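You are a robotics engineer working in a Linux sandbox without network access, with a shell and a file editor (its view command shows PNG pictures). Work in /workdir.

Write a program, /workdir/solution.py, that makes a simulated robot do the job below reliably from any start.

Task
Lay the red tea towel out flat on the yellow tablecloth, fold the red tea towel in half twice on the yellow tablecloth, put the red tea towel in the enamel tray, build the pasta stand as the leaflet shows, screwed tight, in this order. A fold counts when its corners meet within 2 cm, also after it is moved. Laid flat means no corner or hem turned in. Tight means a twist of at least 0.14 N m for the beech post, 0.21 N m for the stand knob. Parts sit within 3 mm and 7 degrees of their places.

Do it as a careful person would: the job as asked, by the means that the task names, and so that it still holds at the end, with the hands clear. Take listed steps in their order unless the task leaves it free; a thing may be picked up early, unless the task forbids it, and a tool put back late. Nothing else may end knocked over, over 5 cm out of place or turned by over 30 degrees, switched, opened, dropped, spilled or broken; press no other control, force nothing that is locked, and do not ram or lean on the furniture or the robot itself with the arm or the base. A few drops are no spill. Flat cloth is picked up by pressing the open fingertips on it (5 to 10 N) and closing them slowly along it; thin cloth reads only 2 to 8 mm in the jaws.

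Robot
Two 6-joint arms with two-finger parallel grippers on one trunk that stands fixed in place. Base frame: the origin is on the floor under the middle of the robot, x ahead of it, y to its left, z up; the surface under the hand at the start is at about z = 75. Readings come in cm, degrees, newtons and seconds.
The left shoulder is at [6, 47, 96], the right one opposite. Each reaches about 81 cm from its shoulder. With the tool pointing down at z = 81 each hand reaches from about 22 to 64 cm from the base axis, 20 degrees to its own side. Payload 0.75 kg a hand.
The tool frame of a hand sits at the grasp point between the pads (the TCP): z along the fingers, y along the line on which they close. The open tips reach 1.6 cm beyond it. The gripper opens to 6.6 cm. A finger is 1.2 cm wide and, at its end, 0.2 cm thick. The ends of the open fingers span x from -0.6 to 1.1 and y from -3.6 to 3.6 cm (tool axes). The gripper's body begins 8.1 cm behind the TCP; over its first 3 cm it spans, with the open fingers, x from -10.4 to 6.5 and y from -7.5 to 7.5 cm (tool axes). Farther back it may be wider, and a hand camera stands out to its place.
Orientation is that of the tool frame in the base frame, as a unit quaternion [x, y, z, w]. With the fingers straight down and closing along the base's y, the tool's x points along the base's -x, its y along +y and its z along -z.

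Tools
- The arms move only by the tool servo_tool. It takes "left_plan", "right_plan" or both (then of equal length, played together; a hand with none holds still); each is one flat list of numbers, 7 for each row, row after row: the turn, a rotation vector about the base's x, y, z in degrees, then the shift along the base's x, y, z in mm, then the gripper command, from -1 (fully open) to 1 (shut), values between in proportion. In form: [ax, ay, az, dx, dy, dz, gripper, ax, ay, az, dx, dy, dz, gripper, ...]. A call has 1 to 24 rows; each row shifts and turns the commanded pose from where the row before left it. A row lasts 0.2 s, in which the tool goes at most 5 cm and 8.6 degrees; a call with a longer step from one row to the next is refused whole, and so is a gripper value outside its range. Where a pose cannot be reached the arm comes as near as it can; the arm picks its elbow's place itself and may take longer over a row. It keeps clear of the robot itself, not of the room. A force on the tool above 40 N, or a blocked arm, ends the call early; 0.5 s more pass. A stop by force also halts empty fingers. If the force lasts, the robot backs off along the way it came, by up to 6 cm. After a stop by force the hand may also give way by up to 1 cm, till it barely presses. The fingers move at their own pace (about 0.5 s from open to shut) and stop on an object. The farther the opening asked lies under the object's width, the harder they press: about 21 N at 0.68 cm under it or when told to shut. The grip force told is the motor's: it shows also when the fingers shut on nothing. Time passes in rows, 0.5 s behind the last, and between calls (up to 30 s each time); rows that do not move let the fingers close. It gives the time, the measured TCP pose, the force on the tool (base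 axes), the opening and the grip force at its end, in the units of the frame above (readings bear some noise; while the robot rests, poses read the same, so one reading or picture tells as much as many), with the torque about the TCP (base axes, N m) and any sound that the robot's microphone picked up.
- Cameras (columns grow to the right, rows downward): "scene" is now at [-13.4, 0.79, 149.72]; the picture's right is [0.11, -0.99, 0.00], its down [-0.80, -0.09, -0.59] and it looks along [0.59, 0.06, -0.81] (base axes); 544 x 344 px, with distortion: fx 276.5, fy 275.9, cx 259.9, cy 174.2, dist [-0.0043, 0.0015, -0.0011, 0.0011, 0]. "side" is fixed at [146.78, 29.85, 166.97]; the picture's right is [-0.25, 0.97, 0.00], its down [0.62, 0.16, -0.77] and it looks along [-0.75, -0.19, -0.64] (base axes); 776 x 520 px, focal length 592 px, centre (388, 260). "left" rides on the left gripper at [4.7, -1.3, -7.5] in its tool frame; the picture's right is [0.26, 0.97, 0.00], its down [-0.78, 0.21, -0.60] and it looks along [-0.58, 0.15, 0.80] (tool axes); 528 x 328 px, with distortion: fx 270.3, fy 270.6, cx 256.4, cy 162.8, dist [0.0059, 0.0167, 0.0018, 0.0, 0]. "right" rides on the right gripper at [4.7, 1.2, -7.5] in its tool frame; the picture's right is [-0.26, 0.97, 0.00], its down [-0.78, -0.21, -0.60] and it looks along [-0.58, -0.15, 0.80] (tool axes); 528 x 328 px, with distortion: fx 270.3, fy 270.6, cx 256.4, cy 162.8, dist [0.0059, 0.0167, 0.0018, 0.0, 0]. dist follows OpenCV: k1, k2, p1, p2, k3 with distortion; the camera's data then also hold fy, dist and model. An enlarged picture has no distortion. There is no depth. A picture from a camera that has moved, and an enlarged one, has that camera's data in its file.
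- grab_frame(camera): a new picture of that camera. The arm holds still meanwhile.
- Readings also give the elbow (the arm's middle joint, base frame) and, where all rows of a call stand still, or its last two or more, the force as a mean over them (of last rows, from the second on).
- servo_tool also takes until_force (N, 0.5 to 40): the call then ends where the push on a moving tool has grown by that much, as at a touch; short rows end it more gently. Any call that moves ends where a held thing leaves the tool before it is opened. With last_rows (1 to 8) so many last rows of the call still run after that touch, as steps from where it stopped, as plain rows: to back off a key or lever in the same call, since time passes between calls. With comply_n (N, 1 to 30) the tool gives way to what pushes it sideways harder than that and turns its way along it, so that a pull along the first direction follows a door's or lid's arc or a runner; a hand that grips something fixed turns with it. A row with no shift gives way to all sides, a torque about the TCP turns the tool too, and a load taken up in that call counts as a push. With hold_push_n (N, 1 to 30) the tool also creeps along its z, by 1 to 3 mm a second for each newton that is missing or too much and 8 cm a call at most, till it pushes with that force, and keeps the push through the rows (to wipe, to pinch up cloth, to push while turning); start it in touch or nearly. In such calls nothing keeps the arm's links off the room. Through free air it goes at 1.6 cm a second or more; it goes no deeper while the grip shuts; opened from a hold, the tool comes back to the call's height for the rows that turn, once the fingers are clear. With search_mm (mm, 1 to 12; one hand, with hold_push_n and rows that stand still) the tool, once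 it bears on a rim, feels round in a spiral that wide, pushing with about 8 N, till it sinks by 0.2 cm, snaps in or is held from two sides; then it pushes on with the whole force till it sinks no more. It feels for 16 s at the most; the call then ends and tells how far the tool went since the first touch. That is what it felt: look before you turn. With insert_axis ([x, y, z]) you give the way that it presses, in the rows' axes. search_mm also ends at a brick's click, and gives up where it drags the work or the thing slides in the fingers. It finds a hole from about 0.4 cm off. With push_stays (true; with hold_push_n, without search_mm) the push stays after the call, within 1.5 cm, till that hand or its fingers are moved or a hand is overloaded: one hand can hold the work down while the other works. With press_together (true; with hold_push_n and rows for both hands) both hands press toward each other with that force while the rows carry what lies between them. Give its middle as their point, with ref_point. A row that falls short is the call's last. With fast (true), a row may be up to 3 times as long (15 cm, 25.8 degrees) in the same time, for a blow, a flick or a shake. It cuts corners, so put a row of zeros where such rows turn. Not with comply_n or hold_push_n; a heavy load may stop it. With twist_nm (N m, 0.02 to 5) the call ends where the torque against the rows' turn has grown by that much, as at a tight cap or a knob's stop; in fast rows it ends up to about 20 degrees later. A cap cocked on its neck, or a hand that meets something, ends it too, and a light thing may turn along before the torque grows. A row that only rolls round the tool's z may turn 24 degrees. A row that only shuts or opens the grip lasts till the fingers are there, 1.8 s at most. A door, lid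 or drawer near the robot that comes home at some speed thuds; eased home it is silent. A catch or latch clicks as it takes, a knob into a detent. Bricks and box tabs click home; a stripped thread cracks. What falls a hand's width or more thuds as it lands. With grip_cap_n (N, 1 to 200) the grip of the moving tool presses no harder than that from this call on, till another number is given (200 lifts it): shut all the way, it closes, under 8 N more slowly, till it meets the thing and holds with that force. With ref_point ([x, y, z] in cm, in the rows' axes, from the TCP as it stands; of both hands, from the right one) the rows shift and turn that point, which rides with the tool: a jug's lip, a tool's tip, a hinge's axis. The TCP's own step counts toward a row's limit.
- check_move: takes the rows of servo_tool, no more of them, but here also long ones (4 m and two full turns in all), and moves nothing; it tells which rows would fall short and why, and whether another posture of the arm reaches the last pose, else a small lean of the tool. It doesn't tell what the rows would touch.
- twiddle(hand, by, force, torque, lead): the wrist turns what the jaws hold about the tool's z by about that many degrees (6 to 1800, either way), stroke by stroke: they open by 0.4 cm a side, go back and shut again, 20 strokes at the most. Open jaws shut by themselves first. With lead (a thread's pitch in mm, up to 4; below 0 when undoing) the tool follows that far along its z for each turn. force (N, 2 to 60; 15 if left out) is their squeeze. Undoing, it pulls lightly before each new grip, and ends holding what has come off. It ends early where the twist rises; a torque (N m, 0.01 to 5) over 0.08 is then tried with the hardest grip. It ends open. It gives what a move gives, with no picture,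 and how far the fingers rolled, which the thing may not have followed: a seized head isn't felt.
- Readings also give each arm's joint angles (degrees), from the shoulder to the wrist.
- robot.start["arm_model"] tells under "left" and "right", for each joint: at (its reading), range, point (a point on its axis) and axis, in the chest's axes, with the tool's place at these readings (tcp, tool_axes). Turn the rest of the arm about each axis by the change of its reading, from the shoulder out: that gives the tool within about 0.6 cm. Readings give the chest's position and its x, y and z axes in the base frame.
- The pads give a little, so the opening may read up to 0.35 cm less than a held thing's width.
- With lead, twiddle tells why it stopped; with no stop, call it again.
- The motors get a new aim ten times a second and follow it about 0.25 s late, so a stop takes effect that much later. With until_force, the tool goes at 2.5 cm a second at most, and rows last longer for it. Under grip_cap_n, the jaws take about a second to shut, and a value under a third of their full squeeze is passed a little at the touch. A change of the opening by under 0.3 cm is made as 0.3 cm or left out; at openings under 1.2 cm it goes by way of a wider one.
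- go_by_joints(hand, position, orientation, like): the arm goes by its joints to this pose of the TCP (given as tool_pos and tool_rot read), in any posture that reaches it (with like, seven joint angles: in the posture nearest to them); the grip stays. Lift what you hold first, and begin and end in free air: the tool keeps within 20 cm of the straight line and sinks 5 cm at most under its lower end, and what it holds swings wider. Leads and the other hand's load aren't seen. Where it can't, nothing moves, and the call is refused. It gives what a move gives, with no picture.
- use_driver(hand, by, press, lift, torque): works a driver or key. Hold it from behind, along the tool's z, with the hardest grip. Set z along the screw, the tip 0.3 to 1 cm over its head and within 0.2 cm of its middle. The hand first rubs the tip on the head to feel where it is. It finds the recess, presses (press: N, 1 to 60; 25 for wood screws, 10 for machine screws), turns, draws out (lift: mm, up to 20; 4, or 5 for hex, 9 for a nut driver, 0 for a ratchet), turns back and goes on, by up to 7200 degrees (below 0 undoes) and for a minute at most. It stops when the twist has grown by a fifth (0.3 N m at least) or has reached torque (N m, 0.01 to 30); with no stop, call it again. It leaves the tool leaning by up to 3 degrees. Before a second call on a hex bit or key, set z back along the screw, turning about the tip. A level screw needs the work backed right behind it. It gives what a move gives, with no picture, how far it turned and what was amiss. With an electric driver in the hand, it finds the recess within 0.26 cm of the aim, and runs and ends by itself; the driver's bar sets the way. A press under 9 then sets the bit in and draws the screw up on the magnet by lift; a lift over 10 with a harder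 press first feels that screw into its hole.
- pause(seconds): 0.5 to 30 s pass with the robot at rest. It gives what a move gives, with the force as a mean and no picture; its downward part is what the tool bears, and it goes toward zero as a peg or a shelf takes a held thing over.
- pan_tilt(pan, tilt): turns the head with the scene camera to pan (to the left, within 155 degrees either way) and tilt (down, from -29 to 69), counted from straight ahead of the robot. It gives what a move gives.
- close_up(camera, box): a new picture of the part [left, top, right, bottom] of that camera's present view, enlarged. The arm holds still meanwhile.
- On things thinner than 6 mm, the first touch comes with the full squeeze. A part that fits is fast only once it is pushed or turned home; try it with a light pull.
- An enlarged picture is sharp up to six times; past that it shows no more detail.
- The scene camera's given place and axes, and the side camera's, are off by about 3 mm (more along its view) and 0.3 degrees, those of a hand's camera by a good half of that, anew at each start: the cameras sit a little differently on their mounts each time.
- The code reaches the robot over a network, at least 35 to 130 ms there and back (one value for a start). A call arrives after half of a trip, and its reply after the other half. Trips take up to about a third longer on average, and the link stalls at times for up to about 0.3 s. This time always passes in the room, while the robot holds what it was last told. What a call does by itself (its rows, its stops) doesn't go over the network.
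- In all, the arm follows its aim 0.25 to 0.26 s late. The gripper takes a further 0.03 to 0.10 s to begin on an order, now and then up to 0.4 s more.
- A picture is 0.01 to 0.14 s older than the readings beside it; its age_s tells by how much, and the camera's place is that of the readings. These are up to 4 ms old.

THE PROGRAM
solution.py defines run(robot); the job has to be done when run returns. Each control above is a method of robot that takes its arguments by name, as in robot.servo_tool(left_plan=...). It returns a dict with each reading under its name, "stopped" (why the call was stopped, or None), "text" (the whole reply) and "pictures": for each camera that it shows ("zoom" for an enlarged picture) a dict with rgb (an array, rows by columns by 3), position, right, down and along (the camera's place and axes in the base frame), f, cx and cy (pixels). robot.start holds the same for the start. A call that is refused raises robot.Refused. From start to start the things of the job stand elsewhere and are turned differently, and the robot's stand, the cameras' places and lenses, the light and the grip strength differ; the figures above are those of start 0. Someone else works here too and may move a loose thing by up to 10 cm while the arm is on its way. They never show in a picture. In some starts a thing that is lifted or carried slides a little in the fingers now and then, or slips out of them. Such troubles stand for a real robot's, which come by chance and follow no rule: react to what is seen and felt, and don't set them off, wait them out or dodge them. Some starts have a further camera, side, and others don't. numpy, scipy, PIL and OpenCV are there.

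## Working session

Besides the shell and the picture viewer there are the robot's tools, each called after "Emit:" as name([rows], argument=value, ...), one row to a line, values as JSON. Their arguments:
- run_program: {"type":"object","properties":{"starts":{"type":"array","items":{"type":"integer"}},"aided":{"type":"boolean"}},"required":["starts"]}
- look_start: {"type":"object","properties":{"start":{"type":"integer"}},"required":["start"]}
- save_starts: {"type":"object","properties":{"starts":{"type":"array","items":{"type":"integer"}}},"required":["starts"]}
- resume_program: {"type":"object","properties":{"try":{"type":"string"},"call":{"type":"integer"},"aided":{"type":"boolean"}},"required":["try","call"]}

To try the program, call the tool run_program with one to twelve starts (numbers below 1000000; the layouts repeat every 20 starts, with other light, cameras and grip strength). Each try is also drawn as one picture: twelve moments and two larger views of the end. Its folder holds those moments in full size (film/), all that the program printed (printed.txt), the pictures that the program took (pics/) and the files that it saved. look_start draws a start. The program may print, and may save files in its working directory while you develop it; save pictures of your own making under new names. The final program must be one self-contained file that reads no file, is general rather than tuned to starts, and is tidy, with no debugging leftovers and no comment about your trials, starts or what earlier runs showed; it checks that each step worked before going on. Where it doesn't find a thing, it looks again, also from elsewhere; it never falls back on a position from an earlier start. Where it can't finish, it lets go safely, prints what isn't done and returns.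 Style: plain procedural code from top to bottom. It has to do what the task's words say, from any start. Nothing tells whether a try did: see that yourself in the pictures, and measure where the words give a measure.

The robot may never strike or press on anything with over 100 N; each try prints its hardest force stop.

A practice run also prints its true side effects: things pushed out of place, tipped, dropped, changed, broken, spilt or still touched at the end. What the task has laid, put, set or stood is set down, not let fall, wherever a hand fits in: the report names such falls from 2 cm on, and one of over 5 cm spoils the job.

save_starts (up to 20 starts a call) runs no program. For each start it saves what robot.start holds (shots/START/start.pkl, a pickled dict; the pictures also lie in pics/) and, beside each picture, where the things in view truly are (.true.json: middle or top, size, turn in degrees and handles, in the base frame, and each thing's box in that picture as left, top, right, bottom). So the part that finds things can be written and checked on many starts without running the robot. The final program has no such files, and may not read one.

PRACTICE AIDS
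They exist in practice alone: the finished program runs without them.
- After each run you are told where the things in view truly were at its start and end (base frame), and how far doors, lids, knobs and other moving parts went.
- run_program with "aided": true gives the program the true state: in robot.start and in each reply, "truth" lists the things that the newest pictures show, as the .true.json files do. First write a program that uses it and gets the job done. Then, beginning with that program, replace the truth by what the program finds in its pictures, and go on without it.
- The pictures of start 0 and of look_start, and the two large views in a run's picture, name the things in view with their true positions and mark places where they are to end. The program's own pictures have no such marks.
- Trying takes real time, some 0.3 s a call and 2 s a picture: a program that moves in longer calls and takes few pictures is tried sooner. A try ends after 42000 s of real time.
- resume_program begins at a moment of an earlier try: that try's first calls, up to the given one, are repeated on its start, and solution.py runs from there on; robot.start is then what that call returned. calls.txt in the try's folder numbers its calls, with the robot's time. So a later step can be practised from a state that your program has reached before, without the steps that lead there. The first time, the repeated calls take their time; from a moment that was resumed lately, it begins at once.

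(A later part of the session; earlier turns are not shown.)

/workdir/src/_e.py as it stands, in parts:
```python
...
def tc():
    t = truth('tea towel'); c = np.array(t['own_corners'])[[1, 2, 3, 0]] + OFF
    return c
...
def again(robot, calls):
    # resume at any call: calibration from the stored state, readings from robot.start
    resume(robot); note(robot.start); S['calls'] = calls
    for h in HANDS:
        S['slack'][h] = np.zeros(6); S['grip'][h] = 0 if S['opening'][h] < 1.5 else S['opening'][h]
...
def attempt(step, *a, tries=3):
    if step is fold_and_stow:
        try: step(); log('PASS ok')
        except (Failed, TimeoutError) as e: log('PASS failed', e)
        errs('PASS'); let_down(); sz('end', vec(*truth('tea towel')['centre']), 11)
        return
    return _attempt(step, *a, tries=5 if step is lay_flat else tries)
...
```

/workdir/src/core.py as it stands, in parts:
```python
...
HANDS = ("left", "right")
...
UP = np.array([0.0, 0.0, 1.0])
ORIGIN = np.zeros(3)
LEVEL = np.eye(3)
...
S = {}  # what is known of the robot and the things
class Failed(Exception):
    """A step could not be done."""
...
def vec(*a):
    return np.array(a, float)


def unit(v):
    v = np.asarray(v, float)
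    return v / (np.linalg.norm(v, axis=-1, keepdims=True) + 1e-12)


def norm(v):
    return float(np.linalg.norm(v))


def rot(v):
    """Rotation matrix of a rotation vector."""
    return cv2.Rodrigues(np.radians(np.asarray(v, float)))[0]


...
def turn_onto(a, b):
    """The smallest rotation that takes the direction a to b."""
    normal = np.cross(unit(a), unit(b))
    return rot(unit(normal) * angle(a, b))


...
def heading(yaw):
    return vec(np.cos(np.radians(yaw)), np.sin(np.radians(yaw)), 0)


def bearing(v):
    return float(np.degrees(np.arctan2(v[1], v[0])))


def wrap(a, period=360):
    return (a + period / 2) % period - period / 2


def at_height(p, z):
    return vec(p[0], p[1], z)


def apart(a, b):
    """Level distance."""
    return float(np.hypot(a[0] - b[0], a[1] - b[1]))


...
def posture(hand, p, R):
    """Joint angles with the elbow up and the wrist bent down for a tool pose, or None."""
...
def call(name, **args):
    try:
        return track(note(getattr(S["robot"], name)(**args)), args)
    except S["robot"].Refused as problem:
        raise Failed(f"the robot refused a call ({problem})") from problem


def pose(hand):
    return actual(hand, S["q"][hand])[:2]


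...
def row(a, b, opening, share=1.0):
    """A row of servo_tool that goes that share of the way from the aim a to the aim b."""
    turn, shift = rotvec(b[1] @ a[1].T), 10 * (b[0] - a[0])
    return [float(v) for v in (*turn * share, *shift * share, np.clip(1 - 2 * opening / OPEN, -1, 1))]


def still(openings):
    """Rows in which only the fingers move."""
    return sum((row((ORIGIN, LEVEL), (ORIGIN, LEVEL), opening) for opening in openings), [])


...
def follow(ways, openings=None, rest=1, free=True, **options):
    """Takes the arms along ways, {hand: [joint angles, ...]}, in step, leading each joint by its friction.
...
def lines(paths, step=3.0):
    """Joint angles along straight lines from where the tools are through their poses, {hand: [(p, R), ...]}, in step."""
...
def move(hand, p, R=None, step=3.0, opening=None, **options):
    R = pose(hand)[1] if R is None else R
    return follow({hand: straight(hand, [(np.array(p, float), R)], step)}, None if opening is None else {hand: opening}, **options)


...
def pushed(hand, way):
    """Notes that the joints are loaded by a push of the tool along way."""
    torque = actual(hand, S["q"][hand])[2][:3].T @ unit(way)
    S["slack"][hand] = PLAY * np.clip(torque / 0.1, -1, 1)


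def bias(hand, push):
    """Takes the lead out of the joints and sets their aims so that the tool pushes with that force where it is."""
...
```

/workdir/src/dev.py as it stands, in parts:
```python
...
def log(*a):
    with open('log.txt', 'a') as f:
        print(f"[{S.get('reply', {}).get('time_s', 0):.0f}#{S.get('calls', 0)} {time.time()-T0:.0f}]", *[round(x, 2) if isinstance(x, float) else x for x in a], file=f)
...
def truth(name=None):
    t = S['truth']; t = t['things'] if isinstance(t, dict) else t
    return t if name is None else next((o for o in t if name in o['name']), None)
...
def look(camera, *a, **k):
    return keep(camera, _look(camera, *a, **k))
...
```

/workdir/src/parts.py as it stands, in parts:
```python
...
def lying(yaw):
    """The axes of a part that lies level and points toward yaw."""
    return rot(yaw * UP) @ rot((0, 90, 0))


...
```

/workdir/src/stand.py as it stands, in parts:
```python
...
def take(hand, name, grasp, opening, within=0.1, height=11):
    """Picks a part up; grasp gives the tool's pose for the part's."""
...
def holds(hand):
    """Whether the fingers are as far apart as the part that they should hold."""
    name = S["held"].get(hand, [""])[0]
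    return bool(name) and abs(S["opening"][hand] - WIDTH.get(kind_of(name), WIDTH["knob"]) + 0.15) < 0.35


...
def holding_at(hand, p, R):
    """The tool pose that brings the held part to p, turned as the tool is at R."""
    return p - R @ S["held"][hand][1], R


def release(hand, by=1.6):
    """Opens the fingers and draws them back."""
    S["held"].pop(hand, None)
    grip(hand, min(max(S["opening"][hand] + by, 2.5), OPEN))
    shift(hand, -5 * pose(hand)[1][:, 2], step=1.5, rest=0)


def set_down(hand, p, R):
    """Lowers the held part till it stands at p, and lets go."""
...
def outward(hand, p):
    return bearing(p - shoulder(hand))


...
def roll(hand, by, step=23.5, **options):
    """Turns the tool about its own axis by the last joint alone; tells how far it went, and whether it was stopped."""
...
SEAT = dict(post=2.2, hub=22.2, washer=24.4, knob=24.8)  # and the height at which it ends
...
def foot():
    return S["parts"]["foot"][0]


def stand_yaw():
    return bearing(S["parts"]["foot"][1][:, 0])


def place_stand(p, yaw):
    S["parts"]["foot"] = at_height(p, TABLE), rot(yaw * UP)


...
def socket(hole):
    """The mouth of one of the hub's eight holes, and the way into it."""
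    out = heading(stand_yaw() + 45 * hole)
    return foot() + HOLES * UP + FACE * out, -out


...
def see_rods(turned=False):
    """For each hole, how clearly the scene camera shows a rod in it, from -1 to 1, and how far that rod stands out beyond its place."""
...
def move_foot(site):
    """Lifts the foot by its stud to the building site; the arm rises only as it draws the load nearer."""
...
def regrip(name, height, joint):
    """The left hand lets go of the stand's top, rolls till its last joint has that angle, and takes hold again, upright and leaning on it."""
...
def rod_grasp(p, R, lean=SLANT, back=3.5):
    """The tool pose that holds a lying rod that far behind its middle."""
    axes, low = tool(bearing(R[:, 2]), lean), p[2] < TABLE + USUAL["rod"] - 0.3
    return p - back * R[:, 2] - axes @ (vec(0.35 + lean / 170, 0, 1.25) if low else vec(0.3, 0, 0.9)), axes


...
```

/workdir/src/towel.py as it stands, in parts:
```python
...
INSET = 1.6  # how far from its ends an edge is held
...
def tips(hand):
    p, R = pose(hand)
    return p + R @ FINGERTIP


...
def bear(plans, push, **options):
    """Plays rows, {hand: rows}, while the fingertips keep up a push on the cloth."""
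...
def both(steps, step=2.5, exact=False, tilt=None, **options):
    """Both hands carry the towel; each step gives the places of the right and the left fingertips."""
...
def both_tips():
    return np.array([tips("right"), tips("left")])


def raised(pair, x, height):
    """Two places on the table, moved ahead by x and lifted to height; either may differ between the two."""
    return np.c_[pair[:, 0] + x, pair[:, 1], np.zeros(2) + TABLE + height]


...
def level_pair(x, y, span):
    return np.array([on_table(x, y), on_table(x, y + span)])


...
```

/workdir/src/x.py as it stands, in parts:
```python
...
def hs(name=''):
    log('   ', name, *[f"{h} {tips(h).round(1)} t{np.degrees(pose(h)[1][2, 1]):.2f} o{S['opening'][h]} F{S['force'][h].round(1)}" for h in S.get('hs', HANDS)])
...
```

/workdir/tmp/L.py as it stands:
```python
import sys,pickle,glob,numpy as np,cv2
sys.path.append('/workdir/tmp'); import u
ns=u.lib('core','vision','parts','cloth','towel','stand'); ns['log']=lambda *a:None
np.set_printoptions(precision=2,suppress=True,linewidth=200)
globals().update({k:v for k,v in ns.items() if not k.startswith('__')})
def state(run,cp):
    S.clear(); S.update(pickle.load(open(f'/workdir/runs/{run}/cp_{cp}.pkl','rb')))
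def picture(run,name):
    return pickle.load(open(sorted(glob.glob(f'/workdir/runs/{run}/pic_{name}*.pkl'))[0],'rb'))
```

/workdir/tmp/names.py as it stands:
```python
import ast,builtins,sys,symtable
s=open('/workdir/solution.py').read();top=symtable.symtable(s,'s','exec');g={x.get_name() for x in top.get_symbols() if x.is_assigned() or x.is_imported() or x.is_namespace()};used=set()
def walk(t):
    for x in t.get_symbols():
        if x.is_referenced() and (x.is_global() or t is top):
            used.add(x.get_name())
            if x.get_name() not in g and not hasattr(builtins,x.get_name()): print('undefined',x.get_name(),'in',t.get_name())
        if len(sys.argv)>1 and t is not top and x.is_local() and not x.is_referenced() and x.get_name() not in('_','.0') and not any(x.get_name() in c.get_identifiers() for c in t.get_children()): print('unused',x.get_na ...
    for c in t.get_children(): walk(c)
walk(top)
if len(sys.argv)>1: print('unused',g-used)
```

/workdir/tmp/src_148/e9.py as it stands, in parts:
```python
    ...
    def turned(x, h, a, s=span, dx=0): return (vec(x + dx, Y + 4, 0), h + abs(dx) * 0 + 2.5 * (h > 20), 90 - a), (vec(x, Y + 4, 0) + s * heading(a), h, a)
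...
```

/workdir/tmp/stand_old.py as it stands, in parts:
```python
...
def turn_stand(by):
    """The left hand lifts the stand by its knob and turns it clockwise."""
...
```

```bash
cd /workdir; for d in runs/15[567]_*; do grep -a -B3 'checkpoint foot' $d/log.txt | grep -a -E 'down|stand' | tail -2 | sed -E 's/^\[[^]]*\] *//' | tr '\n' ' ' | tr -s ' '; echo; done | grep down; grep -a -h ' down \[' runs/157_*/log.txt | awk '{print $NF}' | tr -d ']' | sort -n | tail -12 | tr '\n' ' '
```

```text
down [-0.33 0.33 -0.02] [-3.2 2.3 10. ] stand None [-0.12 -0.33 0.03] 11.52 0.18 0.88 
down [ 0.09 -0.07 0.05] [ 1.5 -0.4 -2.5] stand None [ 0.23 -0.16 -0.1 ] 7.46 0.4 0.9 
down [ 0.02 -0.11 0. ] [-2.8 1. -1.5] stand None [ 0.35 -0.16 -0.17] 8.96 0.42 0.87 
down [-0.06 0. -0.06] [ 0.3 -0.8 -3.4] stand None [ 0.15 -0.27 0.02] 9.68 0.26 0.86 
down [ 0.04 -0.09 0.03] [0.7 0.3 0.3] stand None [ 0.16 -0.09 -0.07] 8.4 0.19 0.88 
down [ 0.19 -0. -0.08] [ 1.7 -0.8 -4.3] stand None [-0.29 0.43 -0.28] 3.12 0.52 0.9 
down [ 0.17 -0.18 0.1 ] [-5.5 6.6 10.3] stand None [-0.18 0.26 -0.08] 11.4 0.29 0.87 
down [ 0.08 -0.07 0.01] [ 1.7 -1.3 -2.7] stand None [-0.34 -0.14 0.33] 6.76 0.29 0.91 
down [ 0.01 -0. 0.05] [ 0.9 1.1 -1.5] stand None [ 0.1 -0.04 0.14] 8.96 0.21 0.89 
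down [ 0.03 -0.06 0.02] [-1.4 2.8 3.6] stand None [ 0.15 -0.11 -0.05] 7.98 0.3 0.86 
down [-0.16 0.09 0.08] [-4.8 4.4 2. ] stand None [-0.05 -0.16 0.21] 7.64 0.27 0.92 
down [0.04 0.05 0.05] [ 1. -0.2 -1.5] stand None [ 0.11 -0.05 -0.22] 7.59 0.35 0.87 
down [ 0.06 -0.11 -0.01] [-10. 8. 21.4] stand None [-0.67 0.25 -0.03] 4.12 0.14 0.88 
down [ 0.23 -0.19 0.08] [-6.7 4.8 7. ] stand None [-0.1 0.2 0.23] 11.78 0.38 0.86 
down [ 0.12 -0.07 -0.01] [ 1.1 -0.7 -1.2] stand None [-0.13 -0.19 -0.25] 7.97 0.34 0.9 
down [-0.06 0.05 0.05] [ 0. -0.5 -3. ] stand None [-0.24 -0.03 0.48] 7.4 0.32 0.89 
down [ 0.12 0.02 -0.01] [-0.2 1.2 -0.8] stand None [ 0.16 -0. -0.35] 1.49 0.3 0.89 
down [ 0.18 0.15 -0.03] [-1.2 1.8 0.5] stand None [ 0.3 -0.11 -0.3 ] 9.01 0.31 0.9 
down [ 0.04 -0.06 -0.02] [-1.4 2.5 -0.8] stand None [ 0.12 -0.04 -0.38] 9.69 0.48 0.83 
down [ 0.08 -0.04 -0.07] [-1.4 0.8 0.8] stand None [ 0.15 -0.08 0.19] 8.81 0.33 0.86 
down [ 0.01 -0.02 0.02] [-0.6 -0.4 0. ] stand None [ 0.46 -0.26 -0.33] 7.67 0.41 0.93 
down [ 0.01 0.06 -0.06] [-0.2 0.6 -1.9] stand None [-0.1 -0.15 0.06] 7.23 0.13 0.88 
down [-0.05 -0.1 -0.02] [-1.9 2.9 4.2] stand None [ 0.03 -0.16 0.01] 7.9 0.19 0.87 
down [ 0.3 -0.12 -0.09] [ 0.9 -1.2 -0.1] stand None [ 0.07 -0.12 0.14] 7.66 0.26 0.86 
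down [ 0.02 -0. -0.02] [-0.7 -1. -1.7] stand None [-0.13 -0.08 -0.04] 7.51 0.15 0.87 
down [ 0.04 -0.05 -0.13] [ 0.7 -0.3 -0.5] stand None [-0.21 -0.09 0.19] 8.31 0.16 0.88 
down [ 0.45 -0.16 0.36] [-2.5 2.6 8.9] stand None [ 0.24 -0.11 0.18] 7.99 0.95 0.89 
down [ 0.33 -0.08 -0.06] [-1. 0.9 0.6] stand None [-0.02 -0.09 -0.08] 9.11 0.36 0.88 
down [ 0.05 0.04 -0.02] [-0.1 1.1 -0.7] stand None [ 0.41 -0.21 -0.08] 8.71 0.21 0.85 
down [ 0.23 -0.06 0.06] [-4.4 3.5 6. ] stand None [ 0.24 -0.06 -0.09] 11.98 0.26 0.91 
down [ 0.07 -0.01 -0.04] [ 2.2 -0.1 -1.9] stand None [-0.09 -0.13 0.33] 7.86 0.17 0.87 
13.4 13.6 14.2 14.5 16.5 16.5 17.1 20.2 22.4 23.1 26.1 28.7 
```

```bash
cd /workdir; python3 - <<'E'
import sys; sys.path.append('tmp'); from ed import F
with F('stand') as f:
    f.rep('''    """Lowers the held part till it stands at p, and lets go."""''','''    """Lowers the held part till it stands at p, and lets go; returns how much higher it has come to rest."""''')
    f.rep('''before - 0.08 < pose(hand)[0][2] < goal[2] + 0.35:''','''before - 0.08 < pose(hand)[0][2] < goal[2] + 0.35 + (S["force"][hand][2] > 16):''')
    f.rep('''turn_onto(turned[:, 2], UP) @ turned
    release(hand)
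''','''turn_onto(turned[:, 2], UP) @ turned
    release(hand)
    return here[2] - p[2]
''')
    f.rep('def move_foot(site):','def move_foot():')
    f.rep('''    take("left", "foot", lambda''','''    site = S["site"]
    take("left", "foot", lambda''')
    f.rep('''[(p + 1.6 * UP + 0.3 * toward, R), (p + 3 * UP + 3 * toward, R), holding_at("left", site + 3.6 * UP, turned)]''','''[(p + 2.3 * UP + 0.3 * toward, R), (p + 3.7 * UP + 3 * toward, R), holding_at("left", site + 4.2 * UP, turned)]''')
    f.rep('''    set_down("left", site, turned)
''','''    if set_down("left", site, turned) > 0.25:
        S["site"] = site + 2.5 * heading(90)
        raise Failed("the foot rests on the board's edge")
''')
    f.rep('attempt(move_foot, S["site"], tries=5)','attempt(move_foot, tries=5)')
    f.rep('lying(outward("right", S["spare"])), 35)','lying(outward("right", S["spare"]) - 28), 35)')
    f.fn('present','''def turn_stand(by, back):
    """The left hand eases the stand off the table, moves it by back and turns it clockwise, the way that undoes nothing."""
    p = pose("left")[0]
    bias("left", 9 * UP)
    follow(lines({"left": [(p + 1.2 * UP + share * back, pose("left")[1]) for share in (0.2, 1)]}, 0.9), free=False)
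    hs('lifted')
    place_stand(foot() + back, stand_yaw() - roll("left", by, 12, twist_nm=0.25)[0])
    move("left", p + back - 0.1 * UP, step=0.4, free=False)
    bias("left", -4 * UP)
    hs('lowered')


def present(hole):
    """Turns the stand till the hole faces the right arm; the left hand keeps hold of the knob, its camera beside that hole."""
    way, height = outward("right", S["site"]), SEAT["knob"] + 3.0
    for _ in range(6):
        by, back = wrap(bearing(socket(hole)[1]) - way - 168) + 168, S["site"] - foot()
        if by > 12 or norm(back) > 2.5:
            if not holds("left") or by > S["q"]["left"][5] + 168:
                regrip("knob", height, 160)
            turn_stand(min(by, 280) * (by > 12), back * 4 / max(norm(back), 4))
        regrip("knob", height, min(wrap(S["q"]["left"][5] + way + 55 - bearing(-pose("left")[1][:, 0]) - 90) + 90, 168))
        clear = see_rods(True)[0]
        steps = max(range(-3, 5), key=lambda k: clear[(np.array(S["filled"], int) + k) % 8].sum() - 0.4 * abs(k))
        place_stand(foot(), stand_yaw() + 45 * steps)
        if abs(wrap(way - bearing(socket(hole)[1]))) < 13 and holds("left"):
            return
    raise Failed("the stand does not turn")
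''')
    f.rep('''        last = outward("right", S["site"]) + 190
        place_stand(foot(), last - (last - stand_yaw()) % 45)
    for hole in (0, 6, 4, 2, 1, 7, 5, 3):''','''        first = outward("right", S["site"]) + 170
        place_stand(foot(), first + (stand_yaw() - first) % 45)
    for hole in (0, 2, 4, 6, 7, 1, 3, 5):''')
E
cat >> src/x.py <<'E'
_tp = tp
def tp(name):
    _tp(name)
    if name in ('rod', 'knob'):
        try:
            t = [truth(n)['turn'] for n in ('foot', 'post', 'hub', 'knob')]; log('   TURNS', *[round(wrap(b - a)) for a, b in zip(t, t[1:])])
        except Exception as e: log('   TURNS ?', repr(e)[:40], truth('knob') and list(truth('knob')))
E
cd tmp; python3 - <<'E'
from L import *
for run in ('157_start276','157_start277','157_start262'):
  state(run,'rod4')
  for dy in (0,5):
    sp=S['spare']+vec(0,dy*(run[-1]=='2'),0)
    p,R=rod_grasp(sp+.5*UP,lying(outward('right',sp)-28),35); way=unit(at_height(-R[:,0],0)); length=11
    arc=[(p + length * (1 - heading(a)[0]) * way + (0.3 + length * heading(a)[1]) * UP, rot(-a / 4 * R[:, 1]) @ R) for a in range(80, -1, -40)]
    print(run,sp,[posture('right',*a) for a in arc][::2])
    for b in (1.5,3.5):
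      p,R=rod_grasp(sp+.5*UP,lying(outward('right',sp)-28),43,b); print('   ',posture('right',p,R),posture('right',p+7*unit(UP-2*R[:,2]),R))
E
cat ../src/e60.py; cat ../mk.sh
```

```text
157_start276 [50.51  2.84 75.9 ] [array([ 54.32,  55.32,  49.63, -50.42,  34.73,  65.48]), array([ 56.81,  52.94,  66.66, -35.12,  34.72,  60.59])]
    [ 57.02  54.85  67.3  -51.32  29.78  75.28] [ 59.23  43.06  77.55 -50.2   32.21  75.33]
    [ 58.32  51.94  73.43 -56.1   28.7   81.65] [ 60.67  40.4   82.74 -53.66  31.57  80.37]
157_start276 [50.51  2.84 75.9 ] [array([ 54.32,  55.32,  49.63, -50.42,  34.73,  65.48]), array([ 56.81,  52.94,  66.66, -35.12,  34.72,  60.59])]
    [ 57.02  54.85  67.3  -51.32  29.78  75.28] [ 59.23  43.06  77.55 -50.2   32.21  75.33]
    [ 58.32  51.94  73.43 -56.1   28.7   81.65] [ 60.67  40.4   82.74 -53.66  31.57  80.37]
157_start277 [50.29 -2.19 75.9 ] [array([ 51.22,  47.48,  65.33, -60.2 ,  32.37,  77.44]), array([ 53.8 ,  47.17,  78.95, -41.76,  31.98,  68.98])]
    [ 53.99  49.27  79.49 -61.03  28.45  86.88] [ 56.46  37.79  88.3  -57.43  31.53  84.43]
    [ 55.39  46.82  84.74 -65.79  28.11  93.26] [ 58.03  35.43  92.9  -60.75  31.42  89.39]
157_start277 [50.29 -2.19 75.9 ] [array([ 51.22,  47.48,  65.33, -60.2 ,  32.37,  77.44]), array([ 53.8 ,  47.17,  78.95, -41.76,  31.98,  68.98])]
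    [ 53.99  49.27  79.49 -61.03  28.45  86.88] [ 56.46  37.79  88.3  -57.43  31.53  84.43]
    [ 55.39  46.82  84.74 -65.79  28.11  93.26] [ 58.03  35.43  92.9  -60.75  31.42  89.39]
157_start262 [49.98  2.79 75.9 ] [array([ 52.24,  55.19,  49.55, -45.35,  36.08,  62.32]), array([ 54.71,  52.78,  66.65, -30.15,  36.1 ,  57.53])]
    [ 54.92  54.7   67.26 -46.3   31.17  72.16] [ 57.14  42.86  77.63 -45.31  33.56  72.35]
    [ 56.21  51.77  73.42 -51.13  30.09  78.57] [ 58.57  40.2   82.84 -48.82  32.93  77.43]
157_start262 [49.98  7.79 75.9 ] [None, array([ 56.92,  61.66,  48.42, -24.03,  43.85,  49.32])]
    [ 57.11  63.27  49.36 -36.18  37.4   59.68] [ 59.15  50.15  63.24 -37.88  38.07  62.83]
    [ 58.3   59.18  57.84 -40.92  34.91  66.14] [ 60.46  46.89  69.67 -41.39  36.61  67.92]
LIMIT = 2400
def view(name):
    c = see_towel()['corners']; mid = c.mean(0)
    sz(name, mid, 10); errs(name)
    keep(name, from_above(mid + vec(0, -3, 0), -90 + 0))
def swing(pair, u, radii, length=28, tilt=9):
    arc = [(length / 2 - radii * heading(a)[0], np.maximum((radii - 0.8) * heading(a)[1], 1.6)) for a in (85, 62, 40, 20, 0)]
    both([raised(pair + np.outer(along, u), 0, height) for along, height in arc], 1.2, True, tilt)
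    edge, crease = lower_half(pair)
    log('SWING', radii, 'edge', edge, 'len', crease - edge, 'along', (both_tips() - pair) @ u - edge); sz('sw', pair.mean(0) + 8 * u, 10)
    return pair + np.outer(edge, u)
def _run(robot):
    resume(robot); span = S['span']
    near = near_corners(); v = unit(near[1] - near[0])
    pair, u = near[1] - np.outer(2 * INSET - 0.2 + vec(span, 0), v), np.cross(v, UP)
    for r in ((8.8, 8.6), (9.6, 8.8), (10.4, 8.8)):
        pair = swing(pair, u, vec(*r))
    tw('low'); let_go(*HANDS, width=3.2)
    view('released')
    turn_out_hem(16.5)
    view('dehemmed')
#!/bin/sh
# mk.sh EXP [cp]: x.py + exp
cat src/x.py src/$1.py > src/_e.py && python3 build.py _e ${2:-runs/011_start0/cp_cal.pkl}
```

```bash
cd /workdir; cat > src/e61.py <<'E'
LIMIT = 900
def jam(tag):
    look('left'); t = tc(); log('JAM', tag, 'o', S['opening']['left'], 'tips', tips('left').round(1), 'c2', (t[2] - tips('left')).round(1), 'c3', (t[3] - tips('left')).round(1), '01', (t[1] - t[0]).round(1))
def rising(hand, up=1.1):
    # shut while rising, then take hold again
    bear({hand: still([2.4])}, 3)
    rows = sum((row((ORIGIN, LEVEL), (z * UP, LEVEL), o) for z, o in ((0.5, 2.4), (up / 3, 2.1), (up / 3, 1.7), (up / 3, 1.3), (0, 0))), [])
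    call('servo_tool', **{hand + '_plan': rows}); jam('risen')
    bear({hand: still([1.6] * 5 + [0])}, 5); jam('again')
def _run(robot):
    again(robot, 0)
    for h in HANDS: pushed(h, -UP)
    jam('start')
    for k in range(3):
        if S['opening']['left'] > 0.95: rising('left')
    follow(lines({hand: [(pose(hand)[0] + 0.5 * UP, pose(hand)[1])] for hand in HANDS}, 0.13))
    S["twist"] = dict.fromkeys(HANDS, 0); length = 28
    pair = level_pair(0, INSET + 1.2, apart(*both_tips()))
    both([raised(both_tips(), 0.5, 1.5), raised(both_tips(), 2, 5), raised(pair, 0.85 * length - 1.8, 0.2 * length + 5.4)], 1.2, True)
    jam('drawn')
E
./mk.sh e61 runs/157_start260/cp_even1.pkl; python3 tmp/names.py | grep undefined | grep -v 'in top'; grep -n "^def row" -A8 src/core.py; grep -n "^def still" -A4 src/core.py; sed -n 274,278p runs/157_start260/calls.txt
```

```text
call 243
217:def row(a, b, opening, share=1.0):
218-    """A row of servo_tool that goes that share of the way from the aim a to the aim b."""
219-    turn, shift = rotvec(b[1] @ a[1].T), 10 * (b[0] - a[0])
220-    return [float(v) for v in (*turn * share, *shift * share, np.clip(1 - 2 * opening / OPEN, -1, 1))]
221-
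222-
223-def still(openings):
224-    """Rows in which only the fingers move."""
225-    return sum((row((ORIGIN, LEVEL), (ORIGIN, LEVEL), opening) for opening in openings), [])
223:def still(openings):
224-    """Rows in which only the fingers move."""
225-    return sum((row((ORIGIN, LEVEL), (ORIGIN, LEVEL), opening) for opening in openings), [])
226-
227-
274 470.3 s servo_tool
275 470.3 s grab_frame
276 472.9 s servo_tool
277 472.9 s grab_frame
278 474.5 s servo_tool
```

Emit:
resume_program(try="157_start260", call=276, aided=true)

```text
start 260: the program ran to its end; ended at 473 s after 0 calls; force stops 0; side effects: towel tray was pushed out of place; pasta towel is still touched; picture: runs/158_start260/film.png
truly, at the start (base frame, cm): red tea towel middle [46.5, 27.3, 76.0], its own corners [[29.7, 34.5, 75.1], [28.4, 21.3, 75.1], [63.8, 21.8, 75.1], [61.5, 36.3, 75.1]], 51% lying open; yellow tablecloth top [58.6, 16.1, 75.0], turned -90.0 degrees; towel tray top [39.6, 48.6, 75.4], turned -75.0 degrees; marble foot middle [50.1, 3.1, 77.6], turned -90.0 degrees; walnut hub middle [34.6, 5.1, 77.0], turned -90.0 degrees; brass washer middle [49.1, -12.9, 76.9], turned -90.0 degrees; drying rod middle [36.1, -2.4, 77.1], turned -90.0 degrees; drying rod middle [36.1, -6.2, 77.1], turned -90.0 degrees; drying rod middle [36.1, -10.0, 77.1], turned -90.0 degrees; drying rod middle [36.1, -13.8, 77.1], turned -90.0 degrees; drying rod middle [36.1, -17.6, 77.1], turned -90.0 degrees; drying rod middle [36.1, -21.4, 77.1], turned -90.0 degrees; drying rod middle [36.1, -25.3, 77.1], turned -90.0 degrees; drying rod middle [36.1, -29.0, 77.1], turned -90.0 degrees; beech post middle [55.6, -17.8, 77.7], turned 0.0 degrees; stand knob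 middle [49.1, -20.9, 77.4], turned -90.0 degrees
truly, at the end (base frame, cm): red tea towel middle [29.1, 21.6, 74.4], its own corners [[39.7, 30.5, 75.4], [21.8, 31.2, 69.2], [20.3, 31.1, 69.4], [39.7, 28.8, 77.3]], 36% lying open; yellow tablecloth top [58.6, 16.1, 75.0], turned -90.0 degrees; towel tray top [53.7, 61.1, 75.4], turned -5.0 degrees; marble foot middle [50.1, 3.1, 77.6], turned -90.0 degrees; walnut hub middle [34.6, 5.1, 77.0], turned -90.0 degrees; brass washer middle [49.1, -12.9, 76.9], turned -90.0 degrees; drying rod middle [36.1, -2.5, 77.1], turned -90.0 degrees; drying rod middle [36.1, -6.3, 77.1], turned -90.0 degrees; drying rod middle [36.1, -10.1, 77.1], turned -90.0 degrees; drying rod middle [36.1, -13.9, 77.1], turned -90.0 degrees; drying rod middle [36.1, -17.7, 77.1], turned -90.0 degrees; drying rod middle [36.1, -21.5, 77.1], turned -90.0 degrees; drying rod middle [36.1, -25.3, 77.1], turned -90.0 degrees; drying rod middle [36.1, -29.1, 77.1], turned -90.0 degrees; beech post middle [55.6, -17.8, 77.7], turned 0.0 degrees; stand knob middle [49.1, -20.9, 77.4], turned -90.0 degrees
CRASH time limit
```

Emit:
resume_program(try="157_start260", call=276, aided=true)

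```text
start 260: the program ran to its end; ended at 498 s after 15 calls; force stops 0; side effects: towel tray was pushed out of place; pasta towel is still touched; picture: runs/159_start260/film.png
truly, at the start (base frame, cm): red tea towel middle [46.5, 27.3, 76.0], its own corners [[29.7, 34.5, 75.1], [28.4, 21.3, 75.1], [63.8, 21.8, 75.1], [61.5, 36.3, 75.1]], 51% lying open; yellow tablecloth top [58.6, 16.1, 75.0], turned -90.0 degrees; towel tray top [39.6, 48.6, 75.4], turned -75.0 degrees; marble foot middle [50.1, 3.1, 77.6], turned -90.0 degrees; walnut hub middle [34.6, 5.1, 77.0], turned -90.0 degrees; brass washer middle [49.1, -12.9, 76.9], turned -90.0 degrees; drying rod middle [36.1, -2.4, 77.1], turned -90.0 degrees; drying rod middle [36.1, -6.2, 77.1], turned -90.0 degrees; drying rod middle [36.1, -10.0, 77.1], turned -90.0 degrees; drying rod middle [36.1, -13.8, 77.1], turned -90.0 degrees; drying rod middle [36.1, -17.6, 77.1], turned -90.0 degrees; drying rod middle [36.1, -21.4, 77.1], turned -90.0 degrees; drying rod middle [36.1, -25.3, 77.1], turned -90.0 degrees; drying rod middle [36.1, -29.0, 77.1], turned -90.0 degrees; beech post middle [55.6, -17.8, 77.7], turned 0.0 degrees; stand knob middle [49.1, -20.9, 77.4], turned -90.0 degrees
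truly, at the end (base frame, cm): red tea towel middle [37.5, 23.1, 79.4], its own corners [[44.9, 31.3, 85.9], [27.1, 33.6, 75.1], [29.1, 34.3, 75.3], [44.2, 28.2, 89.7]], 38% lying open; yellow tablecloth top [58.6, 16.1, 75.0], turned -90.0 degrees; towel tray top [53.7, 61.1, 75.4], turned -5.0 degrees; marble foot middle [50.1, 3.1, 77.6], turned -90.0 degrees; walnut hub middle [34.6, 5.1, 77.0], turned -90.0 degrees; brass washer middle [49.1, -12.9, 76.9], turned -90.0 degrees; drying rod middle [36.1, -2.5, 77.1], turned -90.0 degrees; drying rod middle [36.1, -6.3, 77.1], turned -90.0 degrees; drying rod middle [36.1, -10.1, 77.1], turned -90.0 degrees; drying rod middle [36.1, -13.9, 77.1], turned -90.0 degrees; drying rod middle [36.1, -17.7, 77.1], turned -90.0 degrees; drying rod middle [36.1, -21.5, 77.1], turned -90.0 degrees; drying rod middle [36.1, -25.3, 77.1], turned -90.0 degrees; drying rod middle [36.1, -29.1, 77.1], turned -90.0 degrees; beech post middle [55.6, -17.8, 77.7], turned 0.0 degrees; stand knob middle [49.1, -20.9, 77.4], turned -90.0 degrees
```

```bash
cd /workdir; grep -a -E 'JAM|CRASH' runs/159_start260/log.txt | cut -c1-200
```

```text
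[473#1 12] JAM start o 1.12 tips [38.9 27.  75.2] c2 [1.2 2.1 2.1] c3 [1.2 3.8 0.2] 01 [-1.5 -0.1  0.2]
[477#4 24] JAM risen o 1.1 tips [37.8 27.3 75.5] c2 [1.1 1.2 2.7] c3 [ 1.7  3.3 -0.4] 01 [-1.2 -0.2  0.1]
[480#6 35] JAM again o 1.08 tips [38.3 26.9 75.3] c2 [1.  0.7 3.3] c3 [ 1.1  3.4 -0.2] 01 [-1.2 -0.1  0.3]
[488#9 63] JAM risen o 0.34 tips [37.5 27.4 75.3] c2 [0.4 0.7 3.8] c3 [ 1.2  3.4 -0.1] 01 [-1.3  0.9  1.6]
[490#11 74] JAM again o 0.29 tips [38.1 27.  75.2] c2 [0.4 0.1 3.7] c3 [1.3 3.2 0.1] 01 [-1.2  1.1  1.9]
[498#15 106] JAM drawn o 0.29 tips [44.3 28.2 86. ] c2 [0.3 0.2 3.7] c3 [ 1.   3.3 -0.1] 01 [2.  0.7 0.2]
```

```bash
cd /workdir; cat tmp/rg.py; python3 tmp/rg.py 152 153 155 156 157 | cut -c1-150
```

```text
import sys,glob,re,os,numpy as np
f=lambda s:np.array([float(x) for x in s.split()])
for run in sys.argv[1:]:
  for d in sorted(glob.glob(f'runs/{run}_*')):
    if not os.path.exists(d+'/log.txt'): continue
    t=open(d+'/log.txt').read().split('PASS')[0]
    def allm(seg,k): return [(float(m[0]),float(m[1]),f(m[2]),f(m[3]),f(m[4]),float(m[5])) for m in re.findall(r'OVERLAP %d short\s*(\S+) over\s*(\S+) in \[([^]]*)\] side \[([^]]*)\] z \[([^]]*)\] W(\S+)'%k,seg)]
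    a=t.split('checkpoint in'); m2=allm(a[0],2)
    if not m2: continue
    segs=t.split('EVEN')
    m1=allm(t,1)
    if len(segs)>2: e=[allm(s,1)[-1] for s in segs[:2]]
    else: e=m1[:1]+m1[-1:]
    ex=[f(x) for x in re.findall(r'SWING.*excess \[([^]]*)\]',t.split('checkpoint fold1')[0])][-1]
    ex2=[f(x) for x in re.findall(r'SWING.*excess \[([^]]*)\]',t)][-1]
    def s(m): return 'c1 %4.1f %4.1f c2 %4.1f %4.1f D %4.1f G %4.1f z%4.1f W%3.1f'%(m[2][1]-m[2][0],m[3][1]-m[3][0],m[2][2]-m[2][0],m[3][2]-m[3][0],m[2][3]-m[2][2],m[3][2]-m[3][3],m[4][3]-m[4][0],m[5])
    m3=allm(a[1],2) if len(a)>1 else []
    print(d.split('start')[1],'%4.1f%5.1f'%tuple(ex),'b',*['%4.1f'%(x[2][0]-x[2][1]) for x in e],'lat',*['%4.1f'%(x[3][0]-x[3][1]) for x in e],'|',s(m2[0])[13:],'|',s(m3[0]) if m3 else '')
140  0.2  0.4 b  0.1 -0.5 lat  0.0 -0.2 | c2 -0.5  1.3 D  1.7 G  1.5 z 1.9 W2.6 | c1  0.3  0.4 c2 -0.1  2.2 D  1.0 G  1.0 z 0.6 W2.4
141  0.2  0.2 b  0.3 -0.5 lat  0.1 -0.2 | c2 -0.1  0.9 D  1.4 G  1.7 z 1.0 W2.3 | c1  0.1  0.9 c2  0.2  0.9 D  1.2 G  0.7 z 2.7 W3.0
142  0.1  0.1 b -0.1 -0.3 lat -0.1  0.3 | c2  0.0  0.3 D  1.5 G  1.2 z-0.2 W1.9 | c1  0.1  0.7 c2  0.1  1.3 D  0.6 G  0.8 z-0.1 W1.3
144  0.6  0.1 b  0.4 -0.1 lat -0.3 -0.4 | c2 -0.7  0.3 D  3.2 G  0.7 z 2.1 W3.7 | c1  0.0  0.6 c2 -0.7  0.6 D  3.2 G -0.3 z 1.9 W3.6
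145 -1.7 -1.0 b  1.1  3.1 lat  1.3 -1.8 | c2 -0.2 -2.4 D  0.8 G -2.7 z 1.4 W3.3 | 
146 -0.2  0.6 b  0.8 -0.7 lat -0.4  0.5 | c2 -1.3  1.0 D  2.5 G  1.8 z 0.3 W3.1 | 
147  0.4  0.1 b -0.2 -0.8 lat -0.3  0.3 | c2 -0.2  1.0 D  1.4 G  1.5 z-0.3 W2.1 | c1  0.0  0.4 c2  0.2  1.0 D  0.8 G  1.2 z-0.3 W1.4
170 -0.6  0.0 b  1.1 -0.2 lat  0.3  0.0 | c2 -0.5 -0.2 D  2.1 G  1.2 z 0.3 W2.4 | c1  0.0  0.2 c2 -0.5  1.3 D  0.9 G  0.8 z 0.6 W1.5
171 -0.5  0.6 b  1.2  0.5 lat -0.7 -0.7 | c2 -0.6  1.2 D  1.3 G  1.2 z 0.5 W2.3 | 
180 -0.2 -0.1 b  0.7 -0.2 lat  0.7 -0.1 | c2 -0.6  0.8 D  2.0 G  1.1 z 2.2 W2.9 | c1 -0.2  0.1 c2 -0.1  1.5 D  1.2 G  0.8 z 1.6 W2.1
181 -0.2  0.5 b  0.5 -0.5 lat -0.1  0.3 | c2 -0.3  1.2 D  1.5 G  1.2 z 1.6 W2.4 | c1  0.5  0.6 c2  0.0  1.8 D  0.6 G  1.1 z 0.7 W1.9
182 -0.5  0.2 b  0.9 -0.7 lat -0.4  0.4 | c2 -0.6  1.1 D  1.0 G  1.4 z 0.6 W1.7 | c1 -0.1  0.1 c2 -0.2  1.2 D  1.0 G  1.2 z 0.6 W1.6
183 -0.1  0.2 b  0.2 -0.5 lat -0.2  0.0 | c2 -0.1  0.9 D  1.6 G  1.7 z 1.0 W2.4 | c1 -0.1 -2.5 c2  0.0 -2.1 D  0.3 G  1.6 z 3.4 W5.0
185 -0.3  0.2 b  0.8 -0.7 lat  0.1 -0.7 | c2 -0.3  0.2 D  1.6 G  1.3 z 1.9 W2.8 | c1  0.1 -0.4 c2  0.0  0.0 D  0.4 G  1.8 z-0.4 W2.1
186 -0.6 -0.1 b  1.2  0.5 lat  0.5 -0.3 | c2 -0.4 -1.0 D  1.1 G -1.7 z 1.9 W3.9 | 
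188 -0.1  0.5 b -0.3 -1.6 lat -0.7  0.1 | c2 -0.5  2.0 D  0.9 G  1.3 z 0.3 W2.3 | c1  0.1  0.6 c2 -0.5  2.5 D  1.0 G  1.3 z 0.4 W2.5
189  0.0  0.1 b -0.1 -0.5 lat  0.5 -0.5 | c2 -0.5  1.1 D  2.0 G  1.9 z 1.5 W3.1 | c1  0.3  0.8 c2 -0.1  1.0 D  1.5 G  1.7 z 0.7 W2.3
192  0.1  0.4 b  0.0 -0.3 lat  0.1 -0.2 | c2  8.4  0.5 D  0.3 G  0.6 z 1.7 W8.8 | 
193 -0.1  0.2 b  0.9 -0.4 lat -0.3  0.5 | c2 -0.3  1.4 D  1.5 G  1.8 z-0.1 W2.3 | c1 -0.2 -0.3 c2 -0.5  1.2 D  0.8 G  1.3 z 0.2 W1.5
197 -0.1 -0.4 b  1.2 -0.4 lat  0.1  0.0 | c2 -0.1 -0.6 D  2.1 G  1.2 z 1.7 W3.1 | c1  0.4 -0.5 c2  0.3  0.2 D  1.3 G  0.5 z 1.0 W2.0
200  0.0  0.3 b -0.2 -0.1 lat  0.5 -0.2 | c2 -0.6  0.9 D  2.3 G  2.0 z 0.1 W3.1 | 
201  0.2  0.0 b  0.0 -0.1 lat  0.5 -0.6 | c2 -1.7  0.8 D  1.4 G  1.2 z 1.4 W2.3 | c1  0.5  0.4 c2 -0.3  0.6 D  1.3 G  1.8 z 0.4 W2.3
202 -0.2  0.4 b  0.7 -0.6 lat -0.4  0.1 | c2 -0.5  0.6 D  1.2 G  1.0 z 0.9 W1.6 | c1  0.2  0.3 c2 -0.2  0.7 D  1.2 G  0.6 z 0.6 W1.4
203  0.4  0.4 b -0.5 -0.5 lat  0.2 -0.3 | c2 -0.3  0.5 D  1.0 G  1.5 z 1.5 W2.1 | c1  0.3  0.7 c2  0.3  0.3 D  0.3 G  1.6 z-0.1 W2.0
204 -1.0  0.6 b  0.4 -0.9 lat  0.1  0.2 | c2 -1.2  1.1 D  0.9 G  1.2 z 1.5 W1.8 | 
205 -0.2  0.3 b -0.3 -1.1 lat -0.4 -0.5 | c2 -1.0  1.9 D  0.9 G  1.5 z 1.2 W2.1 | 
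206 -0.6  0.3 b -0.8 -0.7 lat  0.4 -0.4 | c2 -0.1  1.3 D  2.1 G  2.3 z 1.1 W3.2 | c1  0.6 -0.4 c2  0.1  1.4 D  0.1 G  1.8 z 2.2 W2.4
207 -1.3  0.6 b  3.1 -0.5 lat -1.8  1.5 | c2 -1.1 -4.1 D  3.8 G -0.1 z 0.2 W5.0 | c1 -5.9 -1.5 c2 -9.2 -1.6 D  1.7 G -0.8 z 0.2 W9.4
210  0.1  0.5 b -0.3 -1.0 lat  0.4 -0.5 | c2 -3.0  0.6 D  4.0 G  1.9 z 0.2 W4.4 | 
211  0.1  0.1 b -0.1 -0.1 lat  0.5  0.0 | c2 -1.7  0.6 D  0.6 G  1.1 z 0.5 W1.8 | c1  0.1  0.4 c2 -1.1  0.6 D  3.4 G  0.8 z 2.2 W4.1
240 -0.4  0.1 b  0.8 -0.2 lat  0.2 -0.2 | c2 -1.2  0.7 D  2.3 G  0.7 z 1.9 W3.2 | c1 -0.4  1.1 c2 -2.7  3.2 D 12.1 G -14.4 z-0.3 W20.0
242 -0.1  0.3 b -0.1 -1.0 lat -0.1  0.0 | c2 -2.4  2.5 D  0.6 G  1.3 z 0.6 W3.5 | c1 -0.5  0.6 c2 -2.3  3.0 D  0.9 G  1.3 z-0.5 W3.8
243  0.0 -0.1 b  0.4 -0.8 lat -0.4  0.4 | c2 -1.3  0.8 D  2.2 G  1.7 z 1.0 W3.4 | c1  1.1 -0.5 c2 -0.4  1.1 D  0.6 G  2.0 z 0.0 W3.8
244 -0.4  0.3 b -0.2 -0.4 lat  0.3 -0.3 | c2 -0.5  0.3 D  1.9 G  1.0 z-0.2 W2.2 | c1  0.3 -2.3 c2 -12.9  0.1 D  2.2 G  2.3 z 1.2 W13.5
246 -0.5  0.2 b  0.7 -0.4 lat  0.1  0.2 | c2 -1.1  1.6 D  2.2 G  1.6 z 2.3 W3.0 | c1  0.4  0.5 c2 -1.2  1.9 D  1.6 G  1.2 z 1.5 W2.3
247  0.1  0.5 b -0.1 -0.4 lat  0.4  0.0 | c2 -1.1  1.0 D  1.1 G  1.0 z 1.0 W1.7 | c1  0.1  0.4 c2 -0.1  1.8 D  1.1 G  1.3 z 0.6 W2.3
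248  0.1  0.2 b  0.5 -0.3 lat  0.5 -0.1 | c2 -2.8  1.5 D  3.8 G  2.0 z 1.7 W4.5 | c1  1.1 -0.1 c2 -1.1  2.0 D  1.6 G  2.8 z 0.6 W4.1
249 -0.3 -0.1 b  0.9 -0.2 lat -0.3  0.1 | c2 -0.7  0.4 D  1.7 G  0.7 z 1.4 W2.2 | c1  0.2  0.3 c2 -0.5  0.5 D  1.2 G  0.6 z 0.3 W1.4
251 -0.4  0.3 b -0.1 -0.7 lat  0.1  0.0 | c2 -0.9  1.4 D  1.2 G  1.2 z 1.3 W1.8 | c1  0.4  0.1 c2 -0.8  0.8 D  1.5 G  1.0 z 1.8 W2.1
258 -0.1  0.2 b  0.2 -0.9 lat  0.1 -0.1 | c2 -0.9  1.2 D  1.6 G  1.5 z 1.4 W2.3 | 
260 -0.6  0.6 b  0.9 -0.9 lat -0.2  0.2 | c2 -2.3  0.9 D  3.6 G  1.0 z 2.4 W4.1 | c1  0.6  0.1 c2 -1.4  1.8 D  2.2 G  1.6 z 1.9 W3.5
261 -0.1  0.3 b  0.2 -1.1 lat -0.2  0.2 | c2 -0.8  1.1 D  0.4 G  1.0 z 1.1 W1.6 | c1  0.4  0.6 c2 -0.6  1.6 D  0.9 G  0.9 z 1.1 W1.8
262  0.1  0.3 b -0.3 -1.1 lat  0.1 -0.4 | c2 -0.4  1.2 D  1.7 G  2.0 z 1.1 W2.7 | c1  0.2  0.7 c2 -0.1  1.4 D  1.1 G  1.3 z 0.3 W1.7
264  0.1  0.3 b  0.1 -0.6 lat  0.0  0.2 | c2 -1.2  1.7 D  0.9 G  0.6 z 1.1 W2.4 | c1 -0.3  0.5 c2 -1.7  1.9 D  0.7 G  0.2 z 0.6 W2.6
265 -0.4  0.3 b  0.8 -0.4 lat -0.2  0.5 | c2 -1.9  2.5 D  3.0 G -0.8 z 0.5 W4.9 | 
272  0.0  0.4 b  0.6 -0.3 lat  0.1  0.1 | c2 -3.0  0.9 D  3.1 G  1.2 z 1.4 W4.2 | c1  0.9 -0.2 c2 -0.6  2.1 D  0.7 G  2.2 z 1.0 W4.2
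273 -0.6  0.5 b  0.7 -0.4 lat -0.2  0.4 | c2 -1.4  3.4 D  5.2 G  3.7 z 0.4 W6.4 | c1 -3.1 -8.0 c2 -1.6 -2.3 D -2.8 G  8.0 z 0.0 W11.2
274  0.1  0.5 b -0.3 -1.1 lat -0.2 -0.1 | c2  0.1  0.8 D  1.7 G  1.4 z 0.3 W2.3 | c1 -0.2  0.4 c2 -0.4  0.8 D  1.2 G  1.2 z 0.8 W1.7
275  0.2  0.4 b -0.5 -0.3 lat  0.3 -0.2 | c2 -1.5  0.9 D 15.1 G -2.6 z 1.1 W15.4 | 
276  0.0  0.0 b  0.7 -0.7 lat -0.1  0.2 | c2 -1.5  0.8 D  0.8 G  0.8 z 1.2 W1.9 | c1  0.2  0.0 c2 -1.1  0.9 D  1.1 G  0.8 z 1.1 W1.6
277  0.1 -0.1 b  0.2 -0.5 lat  0.6 -0.3 | c2 -0.1  0.2 D  2.0 G  1.4 z 1.5 W2.8 | c1  0.0  0.4 c2  0.0 -0.2 D  0.6 G  1.0 z 1.4 W2.1
279 -0.3  0.3 b  0.4 -0.5 lat  0.1 -0.1 | c2 -0.4  0.1 D  1.7 G  1.8 z 1.2 W2.5 | c1  0.1  0.4 c2 -0.3  0.4 D  1.3 G  1.2 z 0.9 W1.9
```

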